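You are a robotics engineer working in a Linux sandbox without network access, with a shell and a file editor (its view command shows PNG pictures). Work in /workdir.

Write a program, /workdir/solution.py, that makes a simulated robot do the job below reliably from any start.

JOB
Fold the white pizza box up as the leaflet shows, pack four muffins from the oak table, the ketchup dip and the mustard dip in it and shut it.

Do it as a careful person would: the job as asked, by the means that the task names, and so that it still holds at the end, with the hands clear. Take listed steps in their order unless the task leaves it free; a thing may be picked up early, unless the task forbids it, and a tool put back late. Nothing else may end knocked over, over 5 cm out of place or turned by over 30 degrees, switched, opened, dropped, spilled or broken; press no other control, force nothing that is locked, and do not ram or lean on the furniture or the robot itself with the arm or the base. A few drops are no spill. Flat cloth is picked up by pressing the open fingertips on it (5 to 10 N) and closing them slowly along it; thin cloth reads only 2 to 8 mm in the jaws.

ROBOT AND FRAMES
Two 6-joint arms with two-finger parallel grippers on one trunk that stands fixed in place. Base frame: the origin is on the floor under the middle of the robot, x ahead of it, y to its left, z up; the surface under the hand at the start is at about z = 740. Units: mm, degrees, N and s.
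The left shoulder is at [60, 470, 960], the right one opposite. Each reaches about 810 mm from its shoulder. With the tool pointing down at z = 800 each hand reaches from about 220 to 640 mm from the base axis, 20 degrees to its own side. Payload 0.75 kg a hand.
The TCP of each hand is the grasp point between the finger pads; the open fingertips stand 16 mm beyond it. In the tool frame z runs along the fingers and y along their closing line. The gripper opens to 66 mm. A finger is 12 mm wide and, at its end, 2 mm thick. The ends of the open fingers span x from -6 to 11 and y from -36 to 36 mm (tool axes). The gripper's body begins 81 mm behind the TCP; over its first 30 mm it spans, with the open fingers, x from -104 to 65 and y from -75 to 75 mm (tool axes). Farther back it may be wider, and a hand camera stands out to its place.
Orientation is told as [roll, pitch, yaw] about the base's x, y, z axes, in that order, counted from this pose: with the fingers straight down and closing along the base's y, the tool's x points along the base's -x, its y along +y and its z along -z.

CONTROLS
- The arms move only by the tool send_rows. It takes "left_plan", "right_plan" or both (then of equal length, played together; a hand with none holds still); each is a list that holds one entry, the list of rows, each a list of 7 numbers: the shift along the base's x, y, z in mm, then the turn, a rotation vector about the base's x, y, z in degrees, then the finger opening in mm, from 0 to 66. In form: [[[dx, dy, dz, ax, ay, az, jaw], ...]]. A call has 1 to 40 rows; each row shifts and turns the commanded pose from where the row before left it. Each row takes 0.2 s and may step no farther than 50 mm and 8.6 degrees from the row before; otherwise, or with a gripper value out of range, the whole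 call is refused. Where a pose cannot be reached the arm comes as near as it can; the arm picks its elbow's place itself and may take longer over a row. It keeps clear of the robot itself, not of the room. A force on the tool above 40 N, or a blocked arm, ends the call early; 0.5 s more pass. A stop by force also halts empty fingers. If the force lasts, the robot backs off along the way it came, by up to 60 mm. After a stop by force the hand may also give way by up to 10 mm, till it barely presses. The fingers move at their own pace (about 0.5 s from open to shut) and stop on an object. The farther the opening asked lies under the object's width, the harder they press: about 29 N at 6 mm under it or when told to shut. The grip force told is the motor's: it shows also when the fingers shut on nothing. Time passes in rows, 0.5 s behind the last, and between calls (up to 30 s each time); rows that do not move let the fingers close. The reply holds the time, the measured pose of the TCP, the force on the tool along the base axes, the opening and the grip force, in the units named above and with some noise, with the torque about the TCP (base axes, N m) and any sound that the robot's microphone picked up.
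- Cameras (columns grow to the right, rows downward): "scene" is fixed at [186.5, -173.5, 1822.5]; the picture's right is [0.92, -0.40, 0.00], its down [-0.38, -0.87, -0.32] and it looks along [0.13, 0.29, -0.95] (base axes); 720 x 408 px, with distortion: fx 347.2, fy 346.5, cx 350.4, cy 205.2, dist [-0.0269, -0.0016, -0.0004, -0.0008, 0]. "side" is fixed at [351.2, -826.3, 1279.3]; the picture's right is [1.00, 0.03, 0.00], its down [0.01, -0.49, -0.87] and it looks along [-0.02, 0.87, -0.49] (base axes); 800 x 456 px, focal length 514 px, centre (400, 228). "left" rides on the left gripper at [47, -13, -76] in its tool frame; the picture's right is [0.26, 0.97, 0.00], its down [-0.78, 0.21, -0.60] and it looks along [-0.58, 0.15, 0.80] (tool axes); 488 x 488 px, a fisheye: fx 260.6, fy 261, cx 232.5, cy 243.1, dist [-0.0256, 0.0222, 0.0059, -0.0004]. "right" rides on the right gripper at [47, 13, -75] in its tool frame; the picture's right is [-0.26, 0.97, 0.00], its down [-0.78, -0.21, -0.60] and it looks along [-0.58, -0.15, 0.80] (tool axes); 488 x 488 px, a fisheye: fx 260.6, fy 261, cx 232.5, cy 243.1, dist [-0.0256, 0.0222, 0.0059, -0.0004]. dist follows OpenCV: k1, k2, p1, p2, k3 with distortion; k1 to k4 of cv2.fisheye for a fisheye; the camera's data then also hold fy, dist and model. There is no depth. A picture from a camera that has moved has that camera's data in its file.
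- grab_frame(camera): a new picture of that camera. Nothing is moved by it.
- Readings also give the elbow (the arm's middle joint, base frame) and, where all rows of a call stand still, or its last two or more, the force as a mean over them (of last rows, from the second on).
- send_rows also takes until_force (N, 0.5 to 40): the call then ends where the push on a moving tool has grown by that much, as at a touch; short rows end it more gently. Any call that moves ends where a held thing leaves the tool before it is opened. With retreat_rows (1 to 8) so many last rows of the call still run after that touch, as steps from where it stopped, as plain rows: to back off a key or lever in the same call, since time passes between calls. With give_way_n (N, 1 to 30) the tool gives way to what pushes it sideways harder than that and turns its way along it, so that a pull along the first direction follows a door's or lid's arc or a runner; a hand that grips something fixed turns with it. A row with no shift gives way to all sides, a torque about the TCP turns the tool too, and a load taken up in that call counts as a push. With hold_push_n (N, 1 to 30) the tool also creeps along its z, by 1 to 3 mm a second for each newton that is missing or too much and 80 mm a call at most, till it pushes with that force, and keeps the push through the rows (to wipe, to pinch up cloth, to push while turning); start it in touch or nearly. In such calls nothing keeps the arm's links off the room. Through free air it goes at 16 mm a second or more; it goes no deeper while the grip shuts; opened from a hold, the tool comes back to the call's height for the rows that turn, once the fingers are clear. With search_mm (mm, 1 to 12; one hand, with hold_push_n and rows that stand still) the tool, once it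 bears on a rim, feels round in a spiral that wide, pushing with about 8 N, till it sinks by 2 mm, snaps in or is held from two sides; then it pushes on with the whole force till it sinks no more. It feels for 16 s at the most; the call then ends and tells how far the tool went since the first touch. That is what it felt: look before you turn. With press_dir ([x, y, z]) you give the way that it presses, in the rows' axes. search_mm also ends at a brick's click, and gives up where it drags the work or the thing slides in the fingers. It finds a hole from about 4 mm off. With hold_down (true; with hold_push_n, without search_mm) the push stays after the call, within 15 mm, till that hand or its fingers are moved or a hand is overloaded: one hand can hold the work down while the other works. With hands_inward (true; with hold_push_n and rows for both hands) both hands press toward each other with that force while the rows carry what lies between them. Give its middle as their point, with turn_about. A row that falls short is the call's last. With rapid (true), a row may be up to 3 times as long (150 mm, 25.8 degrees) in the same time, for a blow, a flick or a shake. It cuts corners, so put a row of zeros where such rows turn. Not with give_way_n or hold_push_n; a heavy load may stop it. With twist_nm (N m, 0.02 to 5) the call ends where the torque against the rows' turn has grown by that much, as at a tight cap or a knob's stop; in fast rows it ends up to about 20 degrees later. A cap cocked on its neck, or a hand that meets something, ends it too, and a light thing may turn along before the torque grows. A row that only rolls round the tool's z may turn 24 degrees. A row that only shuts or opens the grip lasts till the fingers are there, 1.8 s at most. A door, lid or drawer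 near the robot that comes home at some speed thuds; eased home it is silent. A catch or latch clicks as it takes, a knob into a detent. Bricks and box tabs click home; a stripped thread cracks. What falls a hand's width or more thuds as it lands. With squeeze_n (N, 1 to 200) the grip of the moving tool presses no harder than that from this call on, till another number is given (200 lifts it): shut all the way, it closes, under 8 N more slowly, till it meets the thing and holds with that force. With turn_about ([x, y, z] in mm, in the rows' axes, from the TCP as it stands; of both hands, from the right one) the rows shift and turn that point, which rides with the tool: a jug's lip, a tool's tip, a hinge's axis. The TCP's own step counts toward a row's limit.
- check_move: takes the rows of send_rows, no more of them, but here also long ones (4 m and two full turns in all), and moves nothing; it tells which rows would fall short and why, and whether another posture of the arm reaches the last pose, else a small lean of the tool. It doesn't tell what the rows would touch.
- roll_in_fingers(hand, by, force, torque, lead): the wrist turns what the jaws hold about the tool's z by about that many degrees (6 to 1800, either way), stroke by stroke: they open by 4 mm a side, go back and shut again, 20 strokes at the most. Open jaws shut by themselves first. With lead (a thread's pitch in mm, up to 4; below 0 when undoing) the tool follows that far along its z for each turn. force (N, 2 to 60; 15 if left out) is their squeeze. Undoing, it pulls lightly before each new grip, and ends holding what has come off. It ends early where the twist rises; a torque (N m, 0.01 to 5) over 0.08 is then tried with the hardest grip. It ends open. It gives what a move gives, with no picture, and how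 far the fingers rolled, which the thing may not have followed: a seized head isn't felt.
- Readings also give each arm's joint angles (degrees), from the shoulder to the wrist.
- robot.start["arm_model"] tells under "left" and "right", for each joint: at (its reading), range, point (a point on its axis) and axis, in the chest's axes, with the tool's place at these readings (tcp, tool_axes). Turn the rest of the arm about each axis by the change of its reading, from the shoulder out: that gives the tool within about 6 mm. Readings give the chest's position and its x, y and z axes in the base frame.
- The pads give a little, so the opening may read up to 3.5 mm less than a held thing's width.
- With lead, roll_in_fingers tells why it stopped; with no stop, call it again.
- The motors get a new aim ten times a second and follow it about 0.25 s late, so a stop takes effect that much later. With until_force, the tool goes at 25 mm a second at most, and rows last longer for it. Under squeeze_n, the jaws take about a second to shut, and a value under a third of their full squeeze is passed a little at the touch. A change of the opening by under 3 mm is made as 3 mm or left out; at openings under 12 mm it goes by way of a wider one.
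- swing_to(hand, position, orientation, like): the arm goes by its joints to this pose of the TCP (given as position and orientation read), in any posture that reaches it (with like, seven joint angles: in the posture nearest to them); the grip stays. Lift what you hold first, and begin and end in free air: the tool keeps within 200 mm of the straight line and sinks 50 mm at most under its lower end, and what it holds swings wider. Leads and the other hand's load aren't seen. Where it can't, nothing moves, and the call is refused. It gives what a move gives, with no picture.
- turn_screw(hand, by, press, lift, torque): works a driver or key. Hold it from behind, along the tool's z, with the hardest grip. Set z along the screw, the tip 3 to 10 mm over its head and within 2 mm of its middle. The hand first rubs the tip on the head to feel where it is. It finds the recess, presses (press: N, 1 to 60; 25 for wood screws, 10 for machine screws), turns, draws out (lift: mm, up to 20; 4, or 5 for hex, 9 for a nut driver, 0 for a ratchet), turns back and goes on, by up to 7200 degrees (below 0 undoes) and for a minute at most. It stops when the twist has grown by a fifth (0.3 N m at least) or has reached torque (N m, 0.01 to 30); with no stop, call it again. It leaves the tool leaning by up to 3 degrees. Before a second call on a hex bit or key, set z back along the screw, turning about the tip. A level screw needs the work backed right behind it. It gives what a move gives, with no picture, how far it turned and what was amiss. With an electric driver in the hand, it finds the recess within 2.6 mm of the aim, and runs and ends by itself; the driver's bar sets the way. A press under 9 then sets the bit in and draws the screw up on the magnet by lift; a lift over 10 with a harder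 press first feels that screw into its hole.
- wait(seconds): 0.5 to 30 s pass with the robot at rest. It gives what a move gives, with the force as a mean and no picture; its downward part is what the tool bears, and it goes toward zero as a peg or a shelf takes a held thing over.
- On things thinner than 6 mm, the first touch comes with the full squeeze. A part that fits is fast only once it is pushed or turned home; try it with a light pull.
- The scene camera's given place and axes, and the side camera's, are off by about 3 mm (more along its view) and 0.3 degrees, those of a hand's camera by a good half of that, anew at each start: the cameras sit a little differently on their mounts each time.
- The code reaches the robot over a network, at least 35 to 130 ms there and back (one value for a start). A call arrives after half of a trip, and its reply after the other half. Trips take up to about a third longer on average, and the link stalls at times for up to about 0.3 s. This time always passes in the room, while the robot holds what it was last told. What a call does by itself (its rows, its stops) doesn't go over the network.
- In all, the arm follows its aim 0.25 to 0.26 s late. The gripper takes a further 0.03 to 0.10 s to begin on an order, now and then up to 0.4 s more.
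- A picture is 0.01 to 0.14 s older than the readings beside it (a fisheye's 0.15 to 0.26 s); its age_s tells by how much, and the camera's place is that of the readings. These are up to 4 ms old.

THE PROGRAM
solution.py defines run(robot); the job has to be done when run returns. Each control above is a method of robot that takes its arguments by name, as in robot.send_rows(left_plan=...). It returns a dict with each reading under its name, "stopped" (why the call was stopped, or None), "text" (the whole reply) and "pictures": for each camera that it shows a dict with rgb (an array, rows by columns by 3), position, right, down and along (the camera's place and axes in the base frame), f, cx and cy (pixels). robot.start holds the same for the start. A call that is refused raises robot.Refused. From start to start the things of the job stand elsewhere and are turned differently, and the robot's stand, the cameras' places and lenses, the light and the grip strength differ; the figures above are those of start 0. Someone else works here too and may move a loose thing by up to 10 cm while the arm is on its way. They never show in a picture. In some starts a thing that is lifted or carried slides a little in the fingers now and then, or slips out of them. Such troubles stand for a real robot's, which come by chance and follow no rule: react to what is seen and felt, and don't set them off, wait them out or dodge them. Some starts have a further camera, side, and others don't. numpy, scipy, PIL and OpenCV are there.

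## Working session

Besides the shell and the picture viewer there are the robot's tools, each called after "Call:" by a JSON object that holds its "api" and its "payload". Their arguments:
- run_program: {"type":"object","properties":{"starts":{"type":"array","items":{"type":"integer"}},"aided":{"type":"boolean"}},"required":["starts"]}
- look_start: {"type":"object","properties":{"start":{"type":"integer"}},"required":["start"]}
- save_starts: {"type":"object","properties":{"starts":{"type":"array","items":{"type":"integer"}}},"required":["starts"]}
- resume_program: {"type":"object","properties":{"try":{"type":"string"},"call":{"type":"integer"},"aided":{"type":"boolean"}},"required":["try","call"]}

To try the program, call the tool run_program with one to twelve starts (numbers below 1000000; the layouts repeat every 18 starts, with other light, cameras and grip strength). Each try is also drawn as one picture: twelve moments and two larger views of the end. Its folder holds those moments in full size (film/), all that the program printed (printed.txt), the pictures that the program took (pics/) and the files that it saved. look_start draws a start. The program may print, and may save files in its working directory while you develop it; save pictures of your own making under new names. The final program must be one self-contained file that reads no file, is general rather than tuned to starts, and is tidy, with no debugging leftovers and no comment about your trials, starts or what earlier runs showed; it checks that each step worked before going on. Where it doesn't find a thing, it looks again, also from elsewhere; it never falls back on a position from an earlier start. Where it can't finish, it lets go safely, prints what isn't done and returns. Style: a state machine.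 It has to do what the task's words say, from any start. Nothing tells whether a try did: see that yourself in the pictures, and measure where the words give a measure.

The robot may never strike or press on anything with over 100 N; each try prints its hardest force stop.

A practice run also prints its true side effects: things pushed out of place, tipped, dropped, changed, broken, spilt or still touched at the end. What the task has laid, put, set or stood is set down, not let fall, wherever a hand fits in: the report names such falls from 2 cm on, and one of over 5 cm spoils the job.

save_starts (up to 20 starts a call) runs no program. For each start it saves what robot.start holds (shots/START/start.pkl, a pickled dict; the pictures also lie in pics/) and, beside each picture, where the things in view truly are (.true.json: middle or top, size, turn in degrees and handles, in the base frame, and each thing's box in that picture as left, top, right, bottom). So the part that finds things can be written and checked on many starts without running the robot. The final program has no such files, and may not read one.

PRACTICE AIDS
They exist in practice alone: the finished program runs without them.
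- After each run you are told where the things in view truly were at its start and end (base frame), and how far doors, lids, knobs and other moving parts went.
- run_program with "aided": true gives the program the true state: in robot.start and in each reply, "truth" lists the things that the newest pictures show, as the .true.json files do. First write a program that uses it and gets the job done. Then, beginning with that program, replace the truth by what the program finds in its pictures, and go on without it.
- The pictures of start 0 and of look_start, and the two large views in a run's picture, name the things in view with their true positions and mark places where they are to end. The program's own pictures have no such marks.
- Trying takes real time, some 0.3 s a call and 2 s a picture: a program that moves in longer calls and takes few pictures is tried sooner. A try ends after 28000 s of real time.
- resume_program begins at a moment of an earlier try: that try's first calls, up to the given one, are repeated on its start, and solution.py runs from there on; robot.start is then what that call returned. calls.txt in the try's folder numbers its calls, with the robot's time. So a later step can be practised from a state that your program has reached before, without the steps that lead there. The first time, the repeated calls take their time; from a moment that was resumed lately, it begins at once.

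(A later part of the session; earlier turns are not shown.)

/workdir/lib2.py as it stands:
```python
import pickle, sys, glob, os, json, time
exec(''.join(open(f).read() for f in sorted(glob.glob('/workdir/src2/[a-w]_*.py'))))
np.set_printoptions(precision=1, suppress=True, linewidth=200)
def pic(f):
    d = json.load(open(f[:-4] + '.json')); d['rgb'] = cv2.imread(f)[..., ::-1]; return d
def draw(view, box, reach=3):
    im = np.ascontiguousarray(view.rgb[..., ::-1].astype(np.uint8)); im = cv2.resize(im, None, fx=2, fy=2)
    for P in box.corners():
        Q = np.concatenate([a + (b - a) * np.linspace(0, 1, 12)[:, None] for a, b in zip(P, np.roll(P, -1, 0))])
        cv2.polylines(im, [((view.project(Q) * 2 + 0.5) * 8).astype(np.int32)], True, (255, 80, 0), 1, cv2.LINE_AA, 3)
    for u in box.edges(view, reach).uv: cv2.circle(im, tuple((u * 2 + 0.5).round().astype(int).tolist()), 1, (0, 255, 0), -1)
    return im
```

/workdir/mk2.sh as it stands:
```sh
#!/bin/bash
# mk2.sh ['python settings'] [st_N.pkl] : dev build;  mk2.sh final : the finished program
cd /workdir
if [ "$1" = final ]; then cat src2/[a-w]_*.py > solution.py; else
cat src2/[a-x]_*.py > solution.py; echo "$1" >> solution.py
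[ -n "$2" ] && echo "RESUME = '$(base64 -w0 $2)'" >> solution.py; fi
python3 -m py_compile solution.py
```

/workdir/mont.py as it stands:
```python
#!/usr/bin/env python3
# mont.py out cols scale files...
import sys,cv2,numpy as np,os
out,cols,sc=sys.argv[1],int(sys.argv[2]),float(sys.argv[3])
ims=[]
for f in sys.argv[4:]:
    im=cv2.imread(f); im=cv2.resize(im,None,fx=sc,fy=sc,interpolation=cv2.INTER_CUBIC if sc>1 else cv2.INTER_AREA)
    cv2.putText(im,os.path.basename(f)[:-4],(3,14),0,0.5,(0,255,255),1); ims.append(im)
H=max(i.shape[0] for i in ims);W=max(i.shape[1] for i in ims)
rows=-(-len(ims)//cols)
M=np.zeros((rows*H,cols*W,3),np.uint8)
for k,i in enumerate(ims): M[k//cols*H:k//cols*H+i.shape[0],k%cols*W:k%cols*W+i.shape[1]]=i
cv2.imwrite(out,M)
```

Call:
{"api": "resume_program", "payload": {"try": "089_start180133", "call": 229, "aided": true}}

```text
start 180133: the program ran to its end; ended at 752 s after 126 calls; force stops 0; side effects: sale box front is still touched; sale box inner is still touched; picture: runs/090_start180133/film.png
truly, at the start (base frame, mm): white pizza box middle [427.0, 12.0, 741.0], turned 170.0 degrees; muffin middle [497.0, 316.0, 756.0], turned 43.0 degrees; white pizza box inside top [426.0, 10.0, 743.0], turned 170.0 degrees; muffin middle [667.0, 250.0, 756.0], turned 84.0 degrees; muffin middle [414.0, 299.0, 756.0], turned -7.0 degrees; muffin middle [313.0, 298.0, 756.0], turned -37.0 degrees; ketchup dip middle [508.0, -447.0, 755.0], turned 77.0 degrees; mustard dip middle [554.0, -552.0, 755.0], turned 59.0 degrees; white pizza box right back ear middle [287.0, -88.0, 741.0], turned to 0.0 degrees (shut 90.0, open 0.0); white pizza box back wall middle [404.0, -112.0, 741.0], turned to -0.0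 degrees (shut 90.0, open 0.0); white pizza box right side middle [308.0, 33.0, 741.0], turned to 0.0 degrees (shut 90.0, open 0.0); white pizza box right front ear middle [330.0, 153.0, 741.0], turned to -0.0 degrees (shut 90.0, open 0.0); white pizza box right lid wing middle [275.0, -214.0, 741.0], turned to 0.0 degrees (shut 90.0, open 0.0); white pizza box lid middle [383.0, -230.0, 741.0], turned to 0.0 degrees (shut 90.0, open 0.0); white pizza box front wall middle [449.0, 135.0, 741.0], turned to -0.0 degrees (shut 90.0, open 0.0); white pizza box left back ear middle [523.0, -130.0, 741.0], turned to 0.0 degrees (shut 90.0, open 0.0)
truly, at the end (base frame, mm): white pizza box middle [402.0, 2.0, 741.0], turned 178.0 degrees; muffin middle [497.0, 316.0, 756.0], turned 43.0 degrees; white pizza box inside top [402.0, 0.0, 743.0], turned 178.0 degrees; muffin middle [667.0, 250.0, 756.0], turned 84.0 degrees; muffin middle [414.0, 299.0, 756.0], turned -7.0 degrees; muffin middle [313.0, 298.0, 756.0], turned -37.0 degrees; ketchup dip middle [508.0, -447.0, 755.0], turned 77.0 degrees; mustard dip middle [554.0, -552.0, 755.0], turned 59.0 degrees; white pizza box inner wall middle [405.0, 92.0, 770.0], turned to 91.0 degrees (shut 90.0, open 0.0); white pizza box front wall middle [405.0, 98.0, 770.0], turned to 90.3 degrees (shut 90.0, open 0.0); white pizza box wall top middle [405.0, 95.0, 799.0], turned to 89.5 degrees (shut 90.0, open 0.0); white pizza box left front ear middle [468.0, 93.0, 770.0], turned to 89.8 degrees (shut 90.0, open 0.0); white pizza box right front ear middle [343.0, 97.0, 770.0], turned to 89.8 degrees (shut 90.0, open 0.0); white pizza box left side middle [494.0, -1.0, 770.0], turned to 89.2 degrees (shut 90.0, open 0.0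); white pizza box right side middle [310.0, 5.0, 770.0], turned to 89.3 degrees (shut 90.0, open 0.0); white pizza box lid flap middle [392.0, -311.0, 893.0], turned to 1.1 degrees (shut 90.0, open 0.0)
truly, parts that move: white pizza box right back ear turns from 90 (shut) to 0 (open) degrees: 0 at the start, -33.5 to 149.2 on the way, 90.1 at the end; white pizza box back wall turns from 90 (shut) to 0 (open) degrees: -0 at the start, -3.2 to 90.4 on the way, 90.4 at the end; white pizza box right side turns from 90 (shut) to 0 (open) degrees: 0 at the start, 0 to 148.2 on the way, 89.3 at the end; white pizza box right front ear turns from 90 (shut) to 0 (open) degrees: -0 at the start, -33.5 to 148.8 on the way, 89.8 at the end; white pizza box right lid wing turns from 90 (shut) to 0 (open) degrees: 0 at the start, 0 to 0.2 on the way, 0.2 at the end; white pizza box lid turns from 90 (shut) to 0 (open) degrees: 0 at the start, -1.4 to 13.8 on the way, 8.1 at the end; white pizza box front wall turns from 90 (shut) to 0 (open) degrees: -0 at the start, -0.1 to 90.4 on the way, 90.3 at the end; white pizza box left back ear turns from 90 (shut) to 0 (open) degrees: 0 at the start, -13.6 to 149.3 on the way, 90.1 at the end
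The box is folded, packed and shut.
```

```bash
cd /workdir && grep -vE "L(10[0-9][0-9]|0) " runs/090*/log.txt | cut -c1-170 | head -120
```

```text
== ROLL call 229 t 0 
 230 L1358 l [-0 217 91] off [-1.2 0.3 -3 ] w40.3 f0 F[-2 2 -3] earFb=89 earNb=89 sideF=88 sideN=89 front=42 box [404 6 -1 0]
 232 L1359 
 fit 234 [400.9 7.5 -1.4] d [-3.1 1.5 -0.4] front 42.5/42.3 rim 0.7/1.1 inner 0.9/1.1 74/76 366/433
 235 L1371 l [-0 215 56] off [0.3 1.1 0.8] w40.3 f0 F[-6 3 3] 
 236 L1372 l [-0 123 86] off [-1.6 0.7 0.8] w54.0 f0 F[-7 6 1] inner=3 rim=4 front=87 earFf=89 earNf=89
 237 L1374 l [-0 79 61] off [0.1 0.7 -1.1] w54.4 f1 F[-6 5 6] inner=13 rim=59 front=90
 238 L1377 l [0 80 4] off [1.5 -1.5 2.7] w38.1 f2 F[-7 9 5] inner=52 rim=97 front=89
 239 L1380 l [0 93 4] off [1.6 -0.6 -0.3] w8.5 f12 F[11 -10 -1] inner=110 rim=70
 240 L1382 l [0 93 4] off [1.2 -0.4 -0 ] w23.7 f0 F[5 -5 -6] 
== TABS call 240 t 547 
!! FAILED 240 injected before tabs 
== RECOVER call 240 t 547 
 fit 249 [395.7 6 -0.4] d [-9.3 2 0.6] 341/456
== SURVEY call 249 t 561 box [405 4 -1 0]
 goal [400 10 0] [('muff', 412, 299), ('muff', 310, 299), ('muff', 494, 315), ('muff', 663, 248), ('ketc', 504, -444), ('must', 549, -550)]
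== ROLL call 252 t 563 
 253 L1358 l [-0 217 91] off [2.2 -0.5 -0.9] w40.7 f0 F[-7 4 3] 
 255 L1358 r [0 -65 100] off [-0.5 -1.5 -1.3] w0.0 f25 F[-8 -6 2] 
 257 L1358 
 fit 260 [403 4.5 -1.8] d [-2 0.5 -0.8] 99/119 60/140 228/406
 261 L1358 r [-0 -65 8] off [-0.6 0.9 -0.9] w0.0 f24 F[-7 -4 5] 
 262 L1358 r [0 -65 2] off [0.3 0 -1.4] w0.0 f24 F[11 12 21] 
 263 L1359 
 fit 265 [401.9 3.6 -1.7] d [-2.1 0.6 -0.7] front 88.0/89.8 rim 90.0/69.6 inner 90.0/108.6 68/110 268/392
 266 L1361 l [-0 93 90] off [-1.3 0.4 0.2] w25.5 f0 F[-9 9 0] box [404 2 -1 0]
== TABS call 267 t 584 
 268 L1388 l [0 93 14] off [-1.3 0.7 -0.4] w25.5 f0 F[-1 -1 3] 
 270 L1390 l [0 93 14] off [-1.1 -1.4 0.6] w8.1 f24 F[3 -4 -0] 
 271 L1393 l [0 93 14] off [-1.2 -1.6 0.3] w8.1 f24 F[1 -3 15] 
 272 L1393 l [0 93 12] off [-1.4 -1.8 1.7] w8.5 f24 F[-1 -0 19] inner=104 rim=76
 273 L1393 l [0 93 10] off [-1.4 -1.8 3.5] w8.5 f24 F[1 -3 22] 
 274 L1393 l [-0 93 8] off [-1.4 -1.9 5.4] w8.5 f23 F[-0 -2 24] inner=102 rim=78
 275 L1393 l [-0 93 6] off [-1.5 -1.9 7.2] w8.5 f24 F[-1 -0 26] 
 >> 276 heard: click, click
 276 L1393 l [-0 93 6] off [-1.1 -1.7 7.6] w8.5 f24 F[-10 7 -4] inner=100 rim=80
 277 L1394 l [-0 93 6] off [2.4 -3.9 9.1] w24.4 f0 F[-2 2 -2] 
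 278 L1396 l [-0 91 95] off [1 -1.8 2.6] w59.6 f0 F[8 -8 -3] 
 280 L1397 l [-0 91 64] off [-1.3 0.3 0.1] w59.6 f0 F[1 -1 4] 
 281 L1397 l [-0 91 58] off [-0.8 -0.8 0.1] w59.6 f0 F[6 -4 26] inner=89 rim=90
 282 L1398 l [-0 91 100] off [2.2 -2 0.8] w59.6 f0 F[-1 -1 -5] 
 283 L1405 r [1 -64 100] off [-0.8 -2.5 -0.4] w0.0 f24 F[-1 -1 -7] box [403 0 -2 0]
!! FAILED 283 injected after tabs 
== RECOVER call 283 t 610 
 fit 292 [394.3 2.3 -0.8] d [-8.7 2.3 1.2] 413/438
== SURVEY call 292 t 622 
 goal [400 10 0] [('muff', 412, 299), ('muff', 311, 297), ('muff', 494, 317), ('muff', 662, 248), ('ketc', 504, -444), ('must', 549, -550)]
== ROLL call 295 t 624 
 296 L1358 l [-0 217 91] off [0.4 0.6 -2.5] w41.8 f0 F[-7 3 2] 
 298 L1358 r [0 -65 100] off [-1.2 -2.3 -1.2] w0.0 f26 F[-7 -7 3] 
 300 L1358 
 fit 303 [399.4 1.9 -1.7] d [-3.6 1.9 0.3] 91/113 110/116 297/397
 304 L1358 r [0 -65 8] off [-0.6 -0.8 -0.4] w0.0 f26 F[-7 -5 5] 
 305 L1358 r [-0 -65 2] off [0.6 -0.2 -1.4] w0.0 f26 F[8 10 22] 
 306 L1359 
 fit 308 [398.9 0.2 -1.8] d [-3.1 1.2 0.2] front 87.9/89.5 rim 90.0/90.1 inner 90.0/89.2 62/108 277/395
 309 L1361 l [-0 93 90] off [-0.2 -2.2 -0 ] w25.5 f0 F[-8 9 0] 
== TABS call 310 t 645 
 311 L1388 l [-0 93 14] off [-1.1 0.7 -0.2] w25.5 f0 F[1 -1 2] 
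 313 L1390 l [-0 93 14] off [-1.2 -1.3 -0.1] w8.5 f20 F[3 -5 0] box [401 -2 -2 0]
 314 L1393 l [-0 93 14] off [-1.4 -1.4 -0.3] w8.5 f20 F[4 -5 11] 
 315 L1393 l [-0 93 12] off [-1.4 -1.6 1.5] w8.5 f20 F[3 -4 20] 
 316 L1393 l [0 93 10] off [-1.4 -1.6 3.5] w8.5 f21 F[2 -4 20] 
 317 L1393 l [0 93 8] off [-1.4 -1.6 5.5] w8.5 f21 F[-4 3 22] 
 318 L1393 l [-0 93 6] off [-1.4 -1.7 7.4] w8.5 f20 F[-1 -1 26] 
 319 L1393 l [-0 93 6] off [-1.1 -1.6 8.4] w8.5 f21 F[-11 10 -6] 
 320 L1394 l [-0 93 6] off [2.5 -4.1 12.2] w24.4 f0 F[-3 3 -1] 
 321 L1396 l [-0 91 95] off [0.8 -0.8 1.3] w59.9 f0 F[4 -5 -4] 
 323 L1397 l [-0 91 64] off [0.2 1.2 0.6] w59.9 f0 F[2 -3 4] 
 324 L1397 l [-0 91 58] off [-0.1 1.5 0.2] w59.9 f0 F[4 -4 22] 
 325 L1398 l [-0 91 100] off [0.8 0.4 2.9] w59.9 f0 F[-1 1 -5] 
 326 L1403 l [50 40 90] off [-0.7 2.7 -0.1] w49.6 f0 F[-11 10 0] 
 328 L1403 l [50 40 100] off [-0.5 -1.1 2 ] w49.6 f0 F[-0 -0 -6] 
 329 L1403 l [-50 40 90] off [0.7 -0.1 0.7] w49.6 f0 F[9 -10 -2] 
 331 L1403 l [-50 40 100] off [1.6 1.7 0.7] w49.6 f0 F[1 -0 -6] 
 332 L1405 r [0 -63 100] off [-1.3 -2.4 -1.2] w0.0 f25 F[-1 -1 -6] 
== BACK call 332 t 687 
 fit 340 [397.4 -0.2 -2.2] d [-3.6 2.8 -0.2] back -0.6/0.1 48/49 321/329 355/436
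 fit 355 [397.8 2 -1.8] d [-4.2 0 0.2] back 35.8/90.4 318/334 364/435
UNTIL 355
END 355 752 s; real 163 back=90 inner=91 front=90 lid=8 box [402 2 -2 0] [('muff', 89, 317, 13, 0), ('muff', 261, 256, 13, 0), ('muff', 7, 297, 13, 0), ('muff', -94, 293,
```

```bash
cd /workdir && ls runs/090*/film runs/090*/pics | tail -32 | tr '\n' ' '; tail -22 runs/090*/calls.txt | tr '\n' ';'; python3 mont.py tmp/m.png 3 0.8 $(ls runs/090*/film/*.png | tail -3) $(ls runs/090*/pics/*.png | tail -2)
```

```text
299_right.json 299_right.png 300_scene.json 300_scene.png 304_left.json 304_left.png 305_scene.json 305_scene.png 333_scene.json 333_scene.png 336_scene.json 336_scene.png 342_left.json 342_left.png 343_right.json 343_right.png 344_scene.json 344_scene.png 348_left.json 348_left.png 349_scene.json 349_scene.png 380_left.json 380_left.png 381_right.json 381_right.png 382_scene.json 382_scene.png 397_right.json 397_right.png 398_scene.json 398_scene.png 334 691.6 s swing_to;335 695.9 s send_rows;336 696.7 s swing_to;337 697.7 s wait;338 697.8 s grab_frame;339 697.8 s grab_frame;340 697.9 s grab_frame;341 699.6 s send_rows;342 701.7 s send_rows;343 705.1 s send_rows;344 707.3 s send_rows;345 710.6 s send_rows;346 713.6 s send_rows;347 716.8 s send_rows;348 719.9 s send_rows;349 740.5 s wait;350 747.7 s send_rows;351 749.6 s send_rows;352 750.4 s swing_to;353 751.5 s wait;354 751.5 s grab_frame;355 751.6 s grab_frame;
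```

View /workdir/tmp/m.png

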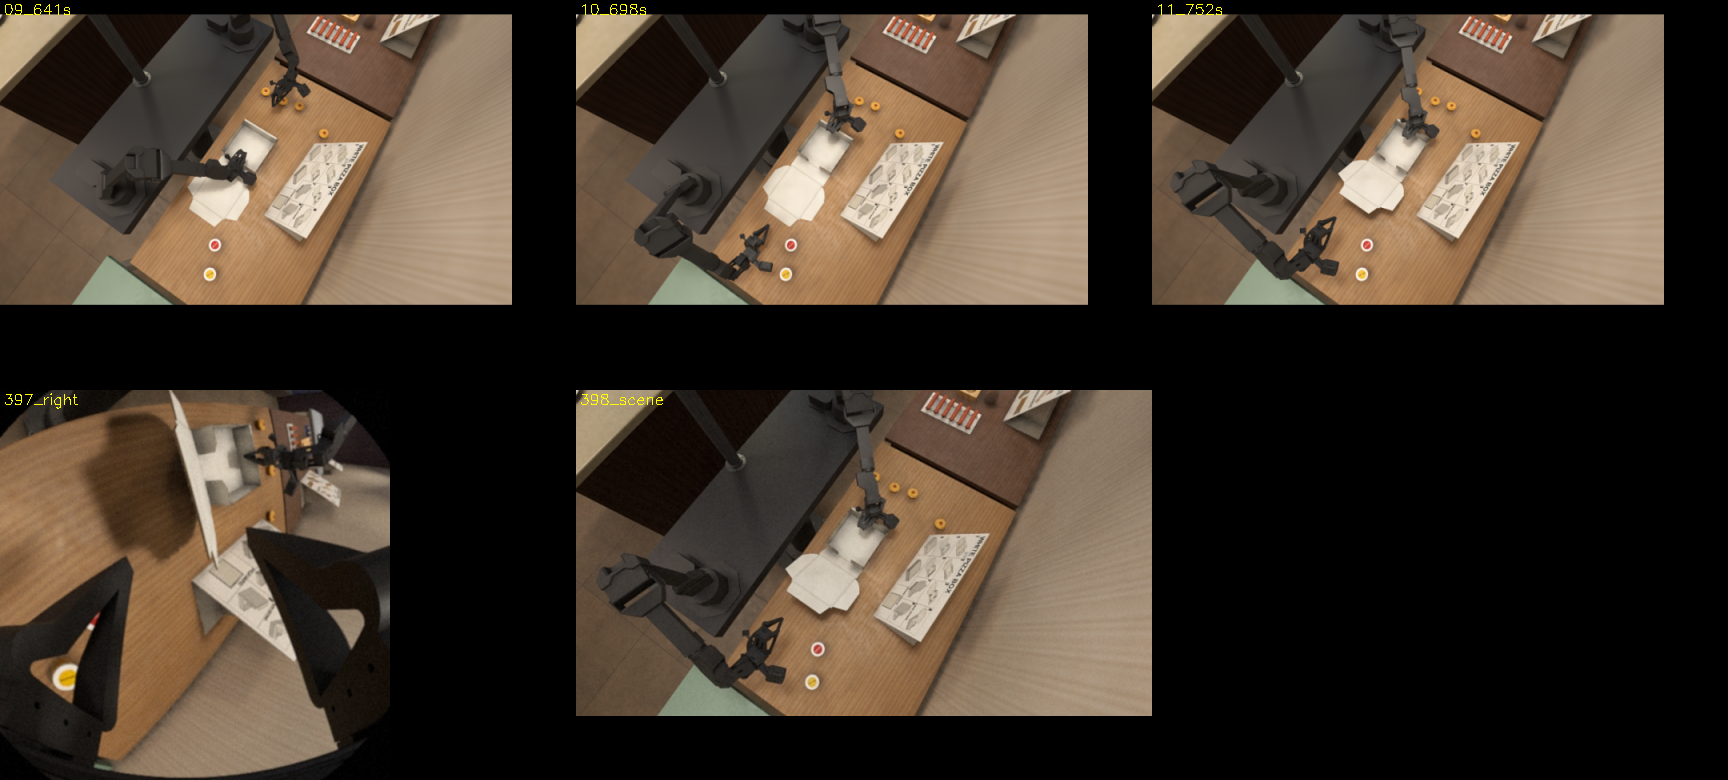

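```bash
cd /workdir && ./mk2.sh 'VERBOSE=("ROLL","TABS"); UNTIL="BACK"
_go = Job.go
def go(self, arm, keys, speed, **o):
    _go(self, arm, keys, speed, **o)
    if sys._getframe(1).f_code.co_name == "roll":
        n = self.failures[State.ROLL]
        if n == 0 and speed == 40 or n == 1 and speed == 15: raise Failed("injected")
Job.go = go' runs/089_start180133/st_229.pkl
```

```text
(no output)
```

Call:
{"api": "resume_program", "payload": {"try": "089_start180133", "call": 229, "aided": true}}

```text
start 180133: the program ran to its end; ended at 658 s after 82 calls; force stops 0; side effects: none; picture: runs/091_start180133/film.png
truly, at the start (base frame, mm): white pizza box middle [427.0, 12.0, 741.0], turned 170.0 degrees; muffin middle [497.0, 316.0, 756.0], turned 43.0 degrees; white pizza box inside top [426.0, 10.0, 743.0], turned 170.0 degrees; muffin middle [667.0, 250.0, 756.0], turned 84.0 degrees; muffin middle [414.0, 299.0, 756.0], turned -7.0 degrees; muffin middle [313.0, 298.0, 756.0], turned -37.0 degrees; ketchup dip middle [508.0, -447.0, 755.0], turned 77.0 degrees; mustard dip middle [554.0, -552.0, 755.0], turned 59.0 degrees; white pizza box right back ear middle [287.0, -88.0, 741.0], turned to 0.0 degrees (shut 90.0, open 0.0); white pizza box back wall middle [404.0, -112.0, 741.0], turned to -0.0 degrees (shut 90.0, open 0.0); white pizza box right side middle [308.0, 33.0, 741.0], turned to 0.0 degrees (shut 90.0, open 0.0); white pizza box right front ear middle [330.0, 153.0, 741.0], turned to -0.0 degrees (shut 90.0, open 0.0); white pizza box right lid wing middle [275.0, -214.0, 741.0], turned to 0.0 degrees (shut 90.0, open 0.0); white pizza box lid middle [383.0, -230.0, 741.0], turned to 0.0 degrees (shut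 90.0, open 0.0); white pizza box front wall middle [449.0, 135.0, 741.0], turned to -0.0 degrees (shut 90.0, open 0.0); white pizza box left back ear middle [523.0, -130.0, 741.0], turned to 0.0 degrees (shut 90.0, open 0.0)
truly, at the end (base frame, mm): white pizza box middle [404.0, -3.0, 741.0], turned 178.0 degrees; muffin middle [497.0, 316.0, 756.0], turned 43.0 degrees; white pizza box inside top [404.0, -5.0, 743.0], turned 178.0 degrees; muffin middle [667.0, 250.0, 756.0], turned 84.0 degrees; muffin middle [414.0, 299.0, 756.0], turned -7.0 degrees; muffin middle [313.0, 298.0, 756.0], turned -37.0 degrees; ketchup dip middle [508.0, -447.0, 755.0], turned 77.0 degrees; mustard dip middle [554.0, -552.0, 755.0], turned 59.0 degrees; white pizza box wall top middle [406.0, 90.0, 799.0], turned to 90.4 degrees (shut 90.0, open 0.0); white pizza box inner wall middle [406.0, 86.0, 770.0], turned to 88.9 degrees (shut 90.0, open 0.0); white pizza box front wall middle [406.0, 93.0, 770.0], turned to 89.5 degrees (shut 90.0, open 0.0); white pizza box left back ear middle [463.0, -99.0, 770.0], turned to 88.9 degrees (shut 90.0, open 0.0); white pizza box right front ear middle [344.0, 92.0, 770.0], turned to 89.6 degrees (shut 90.0, open 0.0); white pizza box right back ear middle [339.0, -95.0, 770.0], turned to 88.8 degrees (shut 90.0, open 0.0); white pizza box back wall middle [400.0, -129.0, 742.0], turned to 0.1 degrees (shut 90.0, open 0.0); white pizza box left side middle [495.0, -6.0, 770.0], turned to 89.8 degrees (shut 90.0, open 0.0)
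truly, parts that move: white pizza box right back ear turns from 90 (shut) to 0 (open) degrees: 0 at the start, 0 to 89.1 on the way, 88.8 at the end; white pizza box back wall turns from 90 (shut) to 0 (open) degrees: -0 at the start, -0 to 0.3 on the way, 0.1 at the end; white pizza box right side turns from 90 (shut) to 0 (open) degrees: 0 at the start, 0 to 89 on the way, 88.9 at the end; white pizza box right front ear turns from 90 (shut) to 0 (open) degrees: -0 at the start, -0 to 90.1 on the way, 89.6 at the end; white pizza box right lid wing turns from 90 (shut) to 0 (open) degrees: 0 at the start, 0 to 0.2 on the way, 0.2 at the end; white pizza box lid turns from 90 (shut) to 0 (open) degrees: 0 at the start, 0 to 0 on the way, -0 at the end; white pizza box front wall turns from 90 (shut) to 0 (open) degrees: -0 at the start, -0 to 90.4 on the way, 89.5 at the end; white pizza box left back ear turns from 90 (shut) to 0 (open) degrees: 0 at the start, 0 to 89.2 on the way, 88.9 at the end
The box is folded, packed and shut.
```

```bash
cd /workdir && grep -vE "L(10[0-9][0-9]|0|1358|1359) |goal" runs/091*/log.txt | cut -c1-150 | head -90
```

```text
== ROLL call 229 t 0 
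 fit 234 [400.8 7.5 -1.4] d [-3.2 1.5 -0.4] front 42.8/42.3 rim 0.5/1.1 inner 0.5/1.1 75/75 366/433
 235 L1371 l [0 215 56] off [0.7 0.8 1.4] w40.3 f0 F[-6 2 2] 
 236 L1372 l [0 123 86] off [-1.2 0.7 0.6] w54.0 f0 F[-8 6 1] inner=3 rim=3 front=87 earFf=89 earNf=89
 237 L1374 l [-0 79 61] off [-0.2 0.7 -1.1] w54.4 f1 F[-4 5 7] inner=13 rim=58 front=90
!! FAILED 237 injected 
== RECOVER call 237 t 538 
 fit 246 [398.6 5.6 -0.9] d [-6.4 1.6 0.1] 404/477
== SURVEY call 246 t 551 inner=1 rim=28 front=48 box [405 4 -1 0]
== ROLL call 249 t 553 
 fit 257 [402.3 5.2 -1.5] d [-2.7 1.2 -0.5] 68/90 58/141 288/428
 fit 262 [402 3.9 -1.7] d [-2 0.9 -0.7] front 61.6/47.5 rim 3.3/28.1 inner 3.4/1.2 41/98 322/425
 263 L1371 l [0 178 82] off [-1.2 1.4 -0.1] w38.9 f0 F[-7 4 2] 
 264 L1372 l [-0 123 86] off [-1.6 -1.7 0 ] w53.3 f0 F[-7 5 1] rim=31 front=76
 265 L1374 l [-0 79 61] off [-2.4 -0.7 -2.8] w53.6 f0 F[-7 6 6] inner=10 rim=64 front=90 box [404 2 -1 0]
 266 L1377 l [0 80 4] off [-0.6 -2.2 2.1] w38.5 f1 F[-7 7 4] inner=51 rim=97 front=89
!! FAILED 266 injected 
== RECOVER call 266 t 583 
 fit 275 [396.8 -1.8 -0.7] d [-7.2 1.2 0.3] 425/455
== SURVEY call 275 t 597 inner=22 rim=54 front=49 box [404 -3 -1 0]
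== ROLL call 278 t 599 
 fit 286 [401.1 -2.4 -1.5] d [-2.9 0.6 -0.5] 95/95 71/129 322/408
 fit 291 [395.9 -1.1 -0.6] d [-8.1 0.9 0.4] front 51.3/48.9 rim 37.1/53.6 inner 66.8/22.3 83/94 355/416
 292 L1366 l [-0 70 62] off [1.2 1 1.2] w63.6 f1 F[-7 8 1] front=87
 293 L1377 l [0 80 4] off [-1.2 -2.3 1.7] w38.5 f2 F[-7 8 4] inner=52 rim=96
 294 L1380 l [-0 93 4] off [-0.5 -1.2 -0.6] w8.1 f22 F[10 -12 -3] inner=110 rim=70 front=90
 295 L1382 l [0 93 4] off [-0.2 0 1.1] w24.4 f0 F[8 -10 -5] 
== TABS call 295 t 633 
 296 L1388 l [-0 93 14] off [-0.1 0.5 1.8] w24.4 f0 F[7 -9 -6] 
 298 L1390 l [-0 93 14] off [-0.1 -1.7 4 ] w8.1 f24 F[-3 1 -0] 
 299 L1393 l [-0 93 14] off [-0.2 -1.9 3.7] w8.5 f24 F[7 -9 19] 
 300 L1393 l [-0 93 12] off [-0.3 -1.8 5.4] w8.5 f24 F[5 -8 22] inner=107 rim=73
 301 L1393 l [0 93 10] off [-0.3 -1.9 7 ] w8.5 f24 F[2 -6 24] inner=104 rim=76
 302 L1393 l [-0 93 8] off [-0.3 -2.1 8.5] w8.5 f24 F[1 -4 27] inner=101 rim=79
 >> 303 heard: click, click
 303 L1393 l [-0 93 6] off [-0.3 -2.2 10.2] w8.5 f24 F[1 -2 29] 
 304 L1393 l [-0 93 6] off [0 -1.9 10.9] w8.5 f24 F[-12 13 -4] 
 305 L1394 l [-0 93 6] off [3.3 -5.2 13.9] w24.4 f0 F[-3 4 0] inner=99
 306 L1396 l [-0 91 95] off [1.6 -0.7 3.1] w60.3 f0 F[7 -8 -2] 
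 308 L1397 l [0 91 64] off [-0.9 1.1 -0.8] w60.3 f0 F[1 -1 4] 
 309 L1397 l [-0 91 58] off [-0.9 0.4 0.1] w59.9 f0 F[9 -10 27] inner=89 rim=90
 310 L1398 l [-0 91 100] off [0.4 -0.2 1.9] w60.3 f0 F[0 -1 -6] 
 311 L1405 r [4 -66 100] off [-0.4 -2.3 -1.5] w0.0 f26 F[-2 -1 -6] 
UNTIL 311
END 311 658 s; real 96 [('muff', 98, 318, 13, 0), ('muff', 269, 254, 13, 0), ('muff', 15, 300, 13, 0), ('muff', -86, 298, 13, 0), ('ketc', 117, -445, 
```

```bash
cd /workdir && ./mk2.sh final && cp solution.py tmp/final_092.py && rm -rf tmp/src2_092 && cp -r src2 tmp/src2_092
```

```text
(no output)
```

Call:
{"api": "run_program", "payload": {"starts": [180209,180133]}}

```text
start 180209: the program ran to its end; ended at 1056 s after 486 calls; force stops 0; side effects: none; picture: runs/092_start180209/film.png
truly, at the start (base frame, mm): white pizza box middle [459.0, -15.0, 741.0], turned -170.0 degrees; muffin middle [497.0, 273.0, 756.0], turned 61.0 degrees; white pizza box inside top [460.0, -17.0, 743.0], turned -170.0 degrees; muffin middle [684.0, 236.0, 756.0], turned 75.0 degrees; muffin middle [301.0, 244.0, 756.0], turned -57.0 degrees; muffin middle [381.0, 267.0, 756.0], turned 14.0 degrees; ketchup dip middle [300.0, -363.0, 755.0], turned 75.0 degrees; mustard dip middle [444.0, -500.0, 755.0], turned -125.0 degrees; white pizza box right back ear middle [363.0, -157.0, 741.0], turned to 0.0 degrees (shut 90.0, open 0.0); white pizza box back wall middle [481.0, -138.0, 741.0], turned to -0.0 degrees (shut 90.0, open 0.0); white pizza box inner wall middle [427.0, 171.0, 741.0], turned to -0.0 degrees (shut 90.0, open 0.0); white pizza box right side middle [341.0, -36.0, 741.0], turned to 0.0 degrees (shut 90.0, open 0.0); white pizza box wall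 top middle [432.0, 140.0, 741.0], turned to -0.0 degrees (shut 90.0, open 0.0); white pizza box right lid wing middle [395.0, -279.0, 741.0], turned to 0.0 degrees (shut 90.0, open 0.0); white pizza box front wall middle [438.0, 108.0, 741.0], turned to -0.0 degrees (shut 90.0, open 0.0); white pizza box lid middle [502.0, -257.0, 741.0], turned to 0.0 degrees (shut 90.0, open 0.0)
truly, at the end (base frame, mm): white pizza box middle [385.0, 21.0, 741.0], turned -176.0 degrees; muffin middle [384.0, 58.0, 759.0], turned 83.0 degrees; white pizza box inside top [385.0, 20.0, 743.0], turned -176.0 degrees; muffin middle [333.0, -14.0, 759.0], turned 52.0 degrees; muffin middle [328.0, 52.0, 759.0], turned -8.0 degrees; muffin middle [438.0, 57.0, 759.0], turned 100.0 degrees; ketchup dip middle [442.0, -12.0, 758.0], turned 52.0 degrees; mustard dip middle [389.0, -14.0, 758.0], turned -117.0 degrees
truly, parts that move: white pizza box right back ear turns from 90 (shut) to 0 (open) degrees: 0 at the start, -23.5 to 149.4 on the way, 89.5 at the end; white pizza box back wall turns from 90 (shut) to 0 (open) degrees: -0 at the start, -2.4 to 90.4 on the way, 87.8 at the end; white pizza box inner wall turns from 90 (shut) to 0 (open) degrees: -0 at the start, -0 to 110.3 on the way, 89.7 at the end; white pizza box right side turns from 90 (shut) to 0 (open) degrees: 0 at the start, 0 to 144.8 on the way, 89.5 at the end; white pizza box wall top turns from 90 (shut) to 0 (open) degrees: -0 at the start, -0 to 96.9 on the way, 89.6 at the end; white pizza box right lid wing turns from 90 (shut) to 0 (open) degrees: 0 at the start, -0.2 to 147 on the way, 88.2 at the end; white pizza box front wall turns from 90 (shut) to 0 (open) degrees: -0 at the start, -0.1 to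 90.5 on the way, 89.5 at the end; white pizza box lid turns from 90 (shut) to 0 (open) degrees: 0 at the start, -3.6 to 93.3 on the way, 93.3 at the end
The box is folded, packed and shut.

start 180133: the program ran to its end; ended at 1015 s after 476 calls; force stops 0; side effects: none; picture: runs/092_start180133/film.png
truly, at the start (base frame, mm): white pizza box middle [427.0, 12.0, 741.0], turned 170.0 degrees; muffin middle [497.0, 316.0, 756.0], turned 43.0 degrees; white pizza box inside top [426.0, 10.0, 743.0], turned 170.0 degrees; muffin middle [667.0, 250.0, 756.0], turned 84.0 degrees; muffin middle [414.0, 299.0, 756.0], turned -7.0 degrees; muffin middle [313.0, 298.0, 756.0], turned -37.0 degrees; ketchup dip middle [508.0, -447.0, 755.0], turned 77.0 degrees; mustard dip middle [554.0, -552.0, 755.0], turned 59.0 degrees; white pizza box right back ear middle [287.0, -88.0, 741.0], turned to 0.0 degrees (shut 90.0, open 0.0); white pizza box back wall middle [404.0, -112.0, 741.0], turned to -0.0 degrees (shut 90.0, open 0.0); white pizza box right side middle [308.0, 33.0, 741.0], turned to 0.0 degrees (shut 90.0, open 0.0); white pizza box right front ear middle [330.0, 153.0, 741.0], turned to -0.0 degrees (shut 90.0, open 0.0); white pizza box right lid wing middle [275.0, -214.0, 741.0], turned to 0.0 degrees (shut 90.0, open 0.0); white pizza box lid middle [383.0, -230.0, 741.0], turned to 0.0 degrees (shut 90.0, open 0.0); white pizza box front wall middle [449.0, 135.0, 741.0], turned to -0.0 degrees (shut 90.0, open 0.0); white pizza box left back ear middle [523.0, -130.0, 741.0], turned to 0.0 degrees (shut 90.0, open 0.0)
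truly, at the end (base frame, mm): white pizza box middle [387.0, 24.0, 741.0], turned -177.0 degrees; muffin middle [439.0, 63.0, 759.0], turned 106.0 degrees; white pizza box inside top [387.0, 23.0, 743.0], turned -177.0 degrees; muffin middle [384.0, 61.0, 759.0], turned 65.0 degrees; muffin middle [336.0, -10.0, 759.0], turned 22.0 degrees; muffin middle [331.0, 57.0, 759.0], turned -1.0 degrees; ketchup dip middle [388.0, -11.0, 758.0], turned 77.0 degrees; mustard dip middle [441.0, -8.0, 758.0], turned 71.0 degrees
truly, parts that move: white pizza box right back ear turns from 90 (shut) to 0 (open) degrees: 0 at the start, -27.9 to 149.1 on the way, 89.5 at the end; white pizza box back wall turns from 90 (shut) to 0 (open) degrees: -0 at the start, -2.8 to 90.4 on the way, 87.8 at the end; white pizza box right side turns from 90 (shut) to 0 (open) degrees: 0 at the start, 0 to 147 on the way, 89.6 at the end; white pizza box right front ear turns from 90 (shut) to 0 (open) degrees: -0 at the start, -27.9 to 149 on the way, 89.6 at the end; white pizza box right lid wing turns from 90 (shut) to 0 (open) degrees: 0 at the start, 0 to 147.8 on the way, 88.2 at the end; white pizza box lid turns from 90 (shut) to 0 (open) degrees: 0 at the start, -3.7 to 93.3 on the way, 93.3 at the end; white pizza box front wall turns from 90 (shut) to 0 (open) degrees: -0 at the start, -0.1 to 90.4 on the way, 89.5 at the end; white pizza box left back ear turns from 90 (shut) to 0 (open) degrees: 0 at the start, -13.2 to 149.5 on the way, 89.5 at the end
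The box is folded, packed and shut.
```

```bash
cd /workdir && python3 -c "
import random; random.seed(93)
for ls in ([12,13,14,15,16,17,0,1,2,3,4,5],[6,7,8,9,10,11,12,13,14,15,16,17],[0,1,2,3,4,5,6,7,8,9,10,11]): print([random.randrange(1000,55000)*18+l for l in ls])"
```

```text
[601158, 685453, 870836, 434769, 152026, 126305, 437220, 192367, 221888, 479739, 161788, 947381]
[208014, 704149, 56888, 749421, 670834, 158483, 818706, 751405, 451958, 488067, 164464, 791459]
[101250, 927253, 783164, 261579, 905044, 280643, 791772, 586807, 209150, 716319, 367120, 719561]
```

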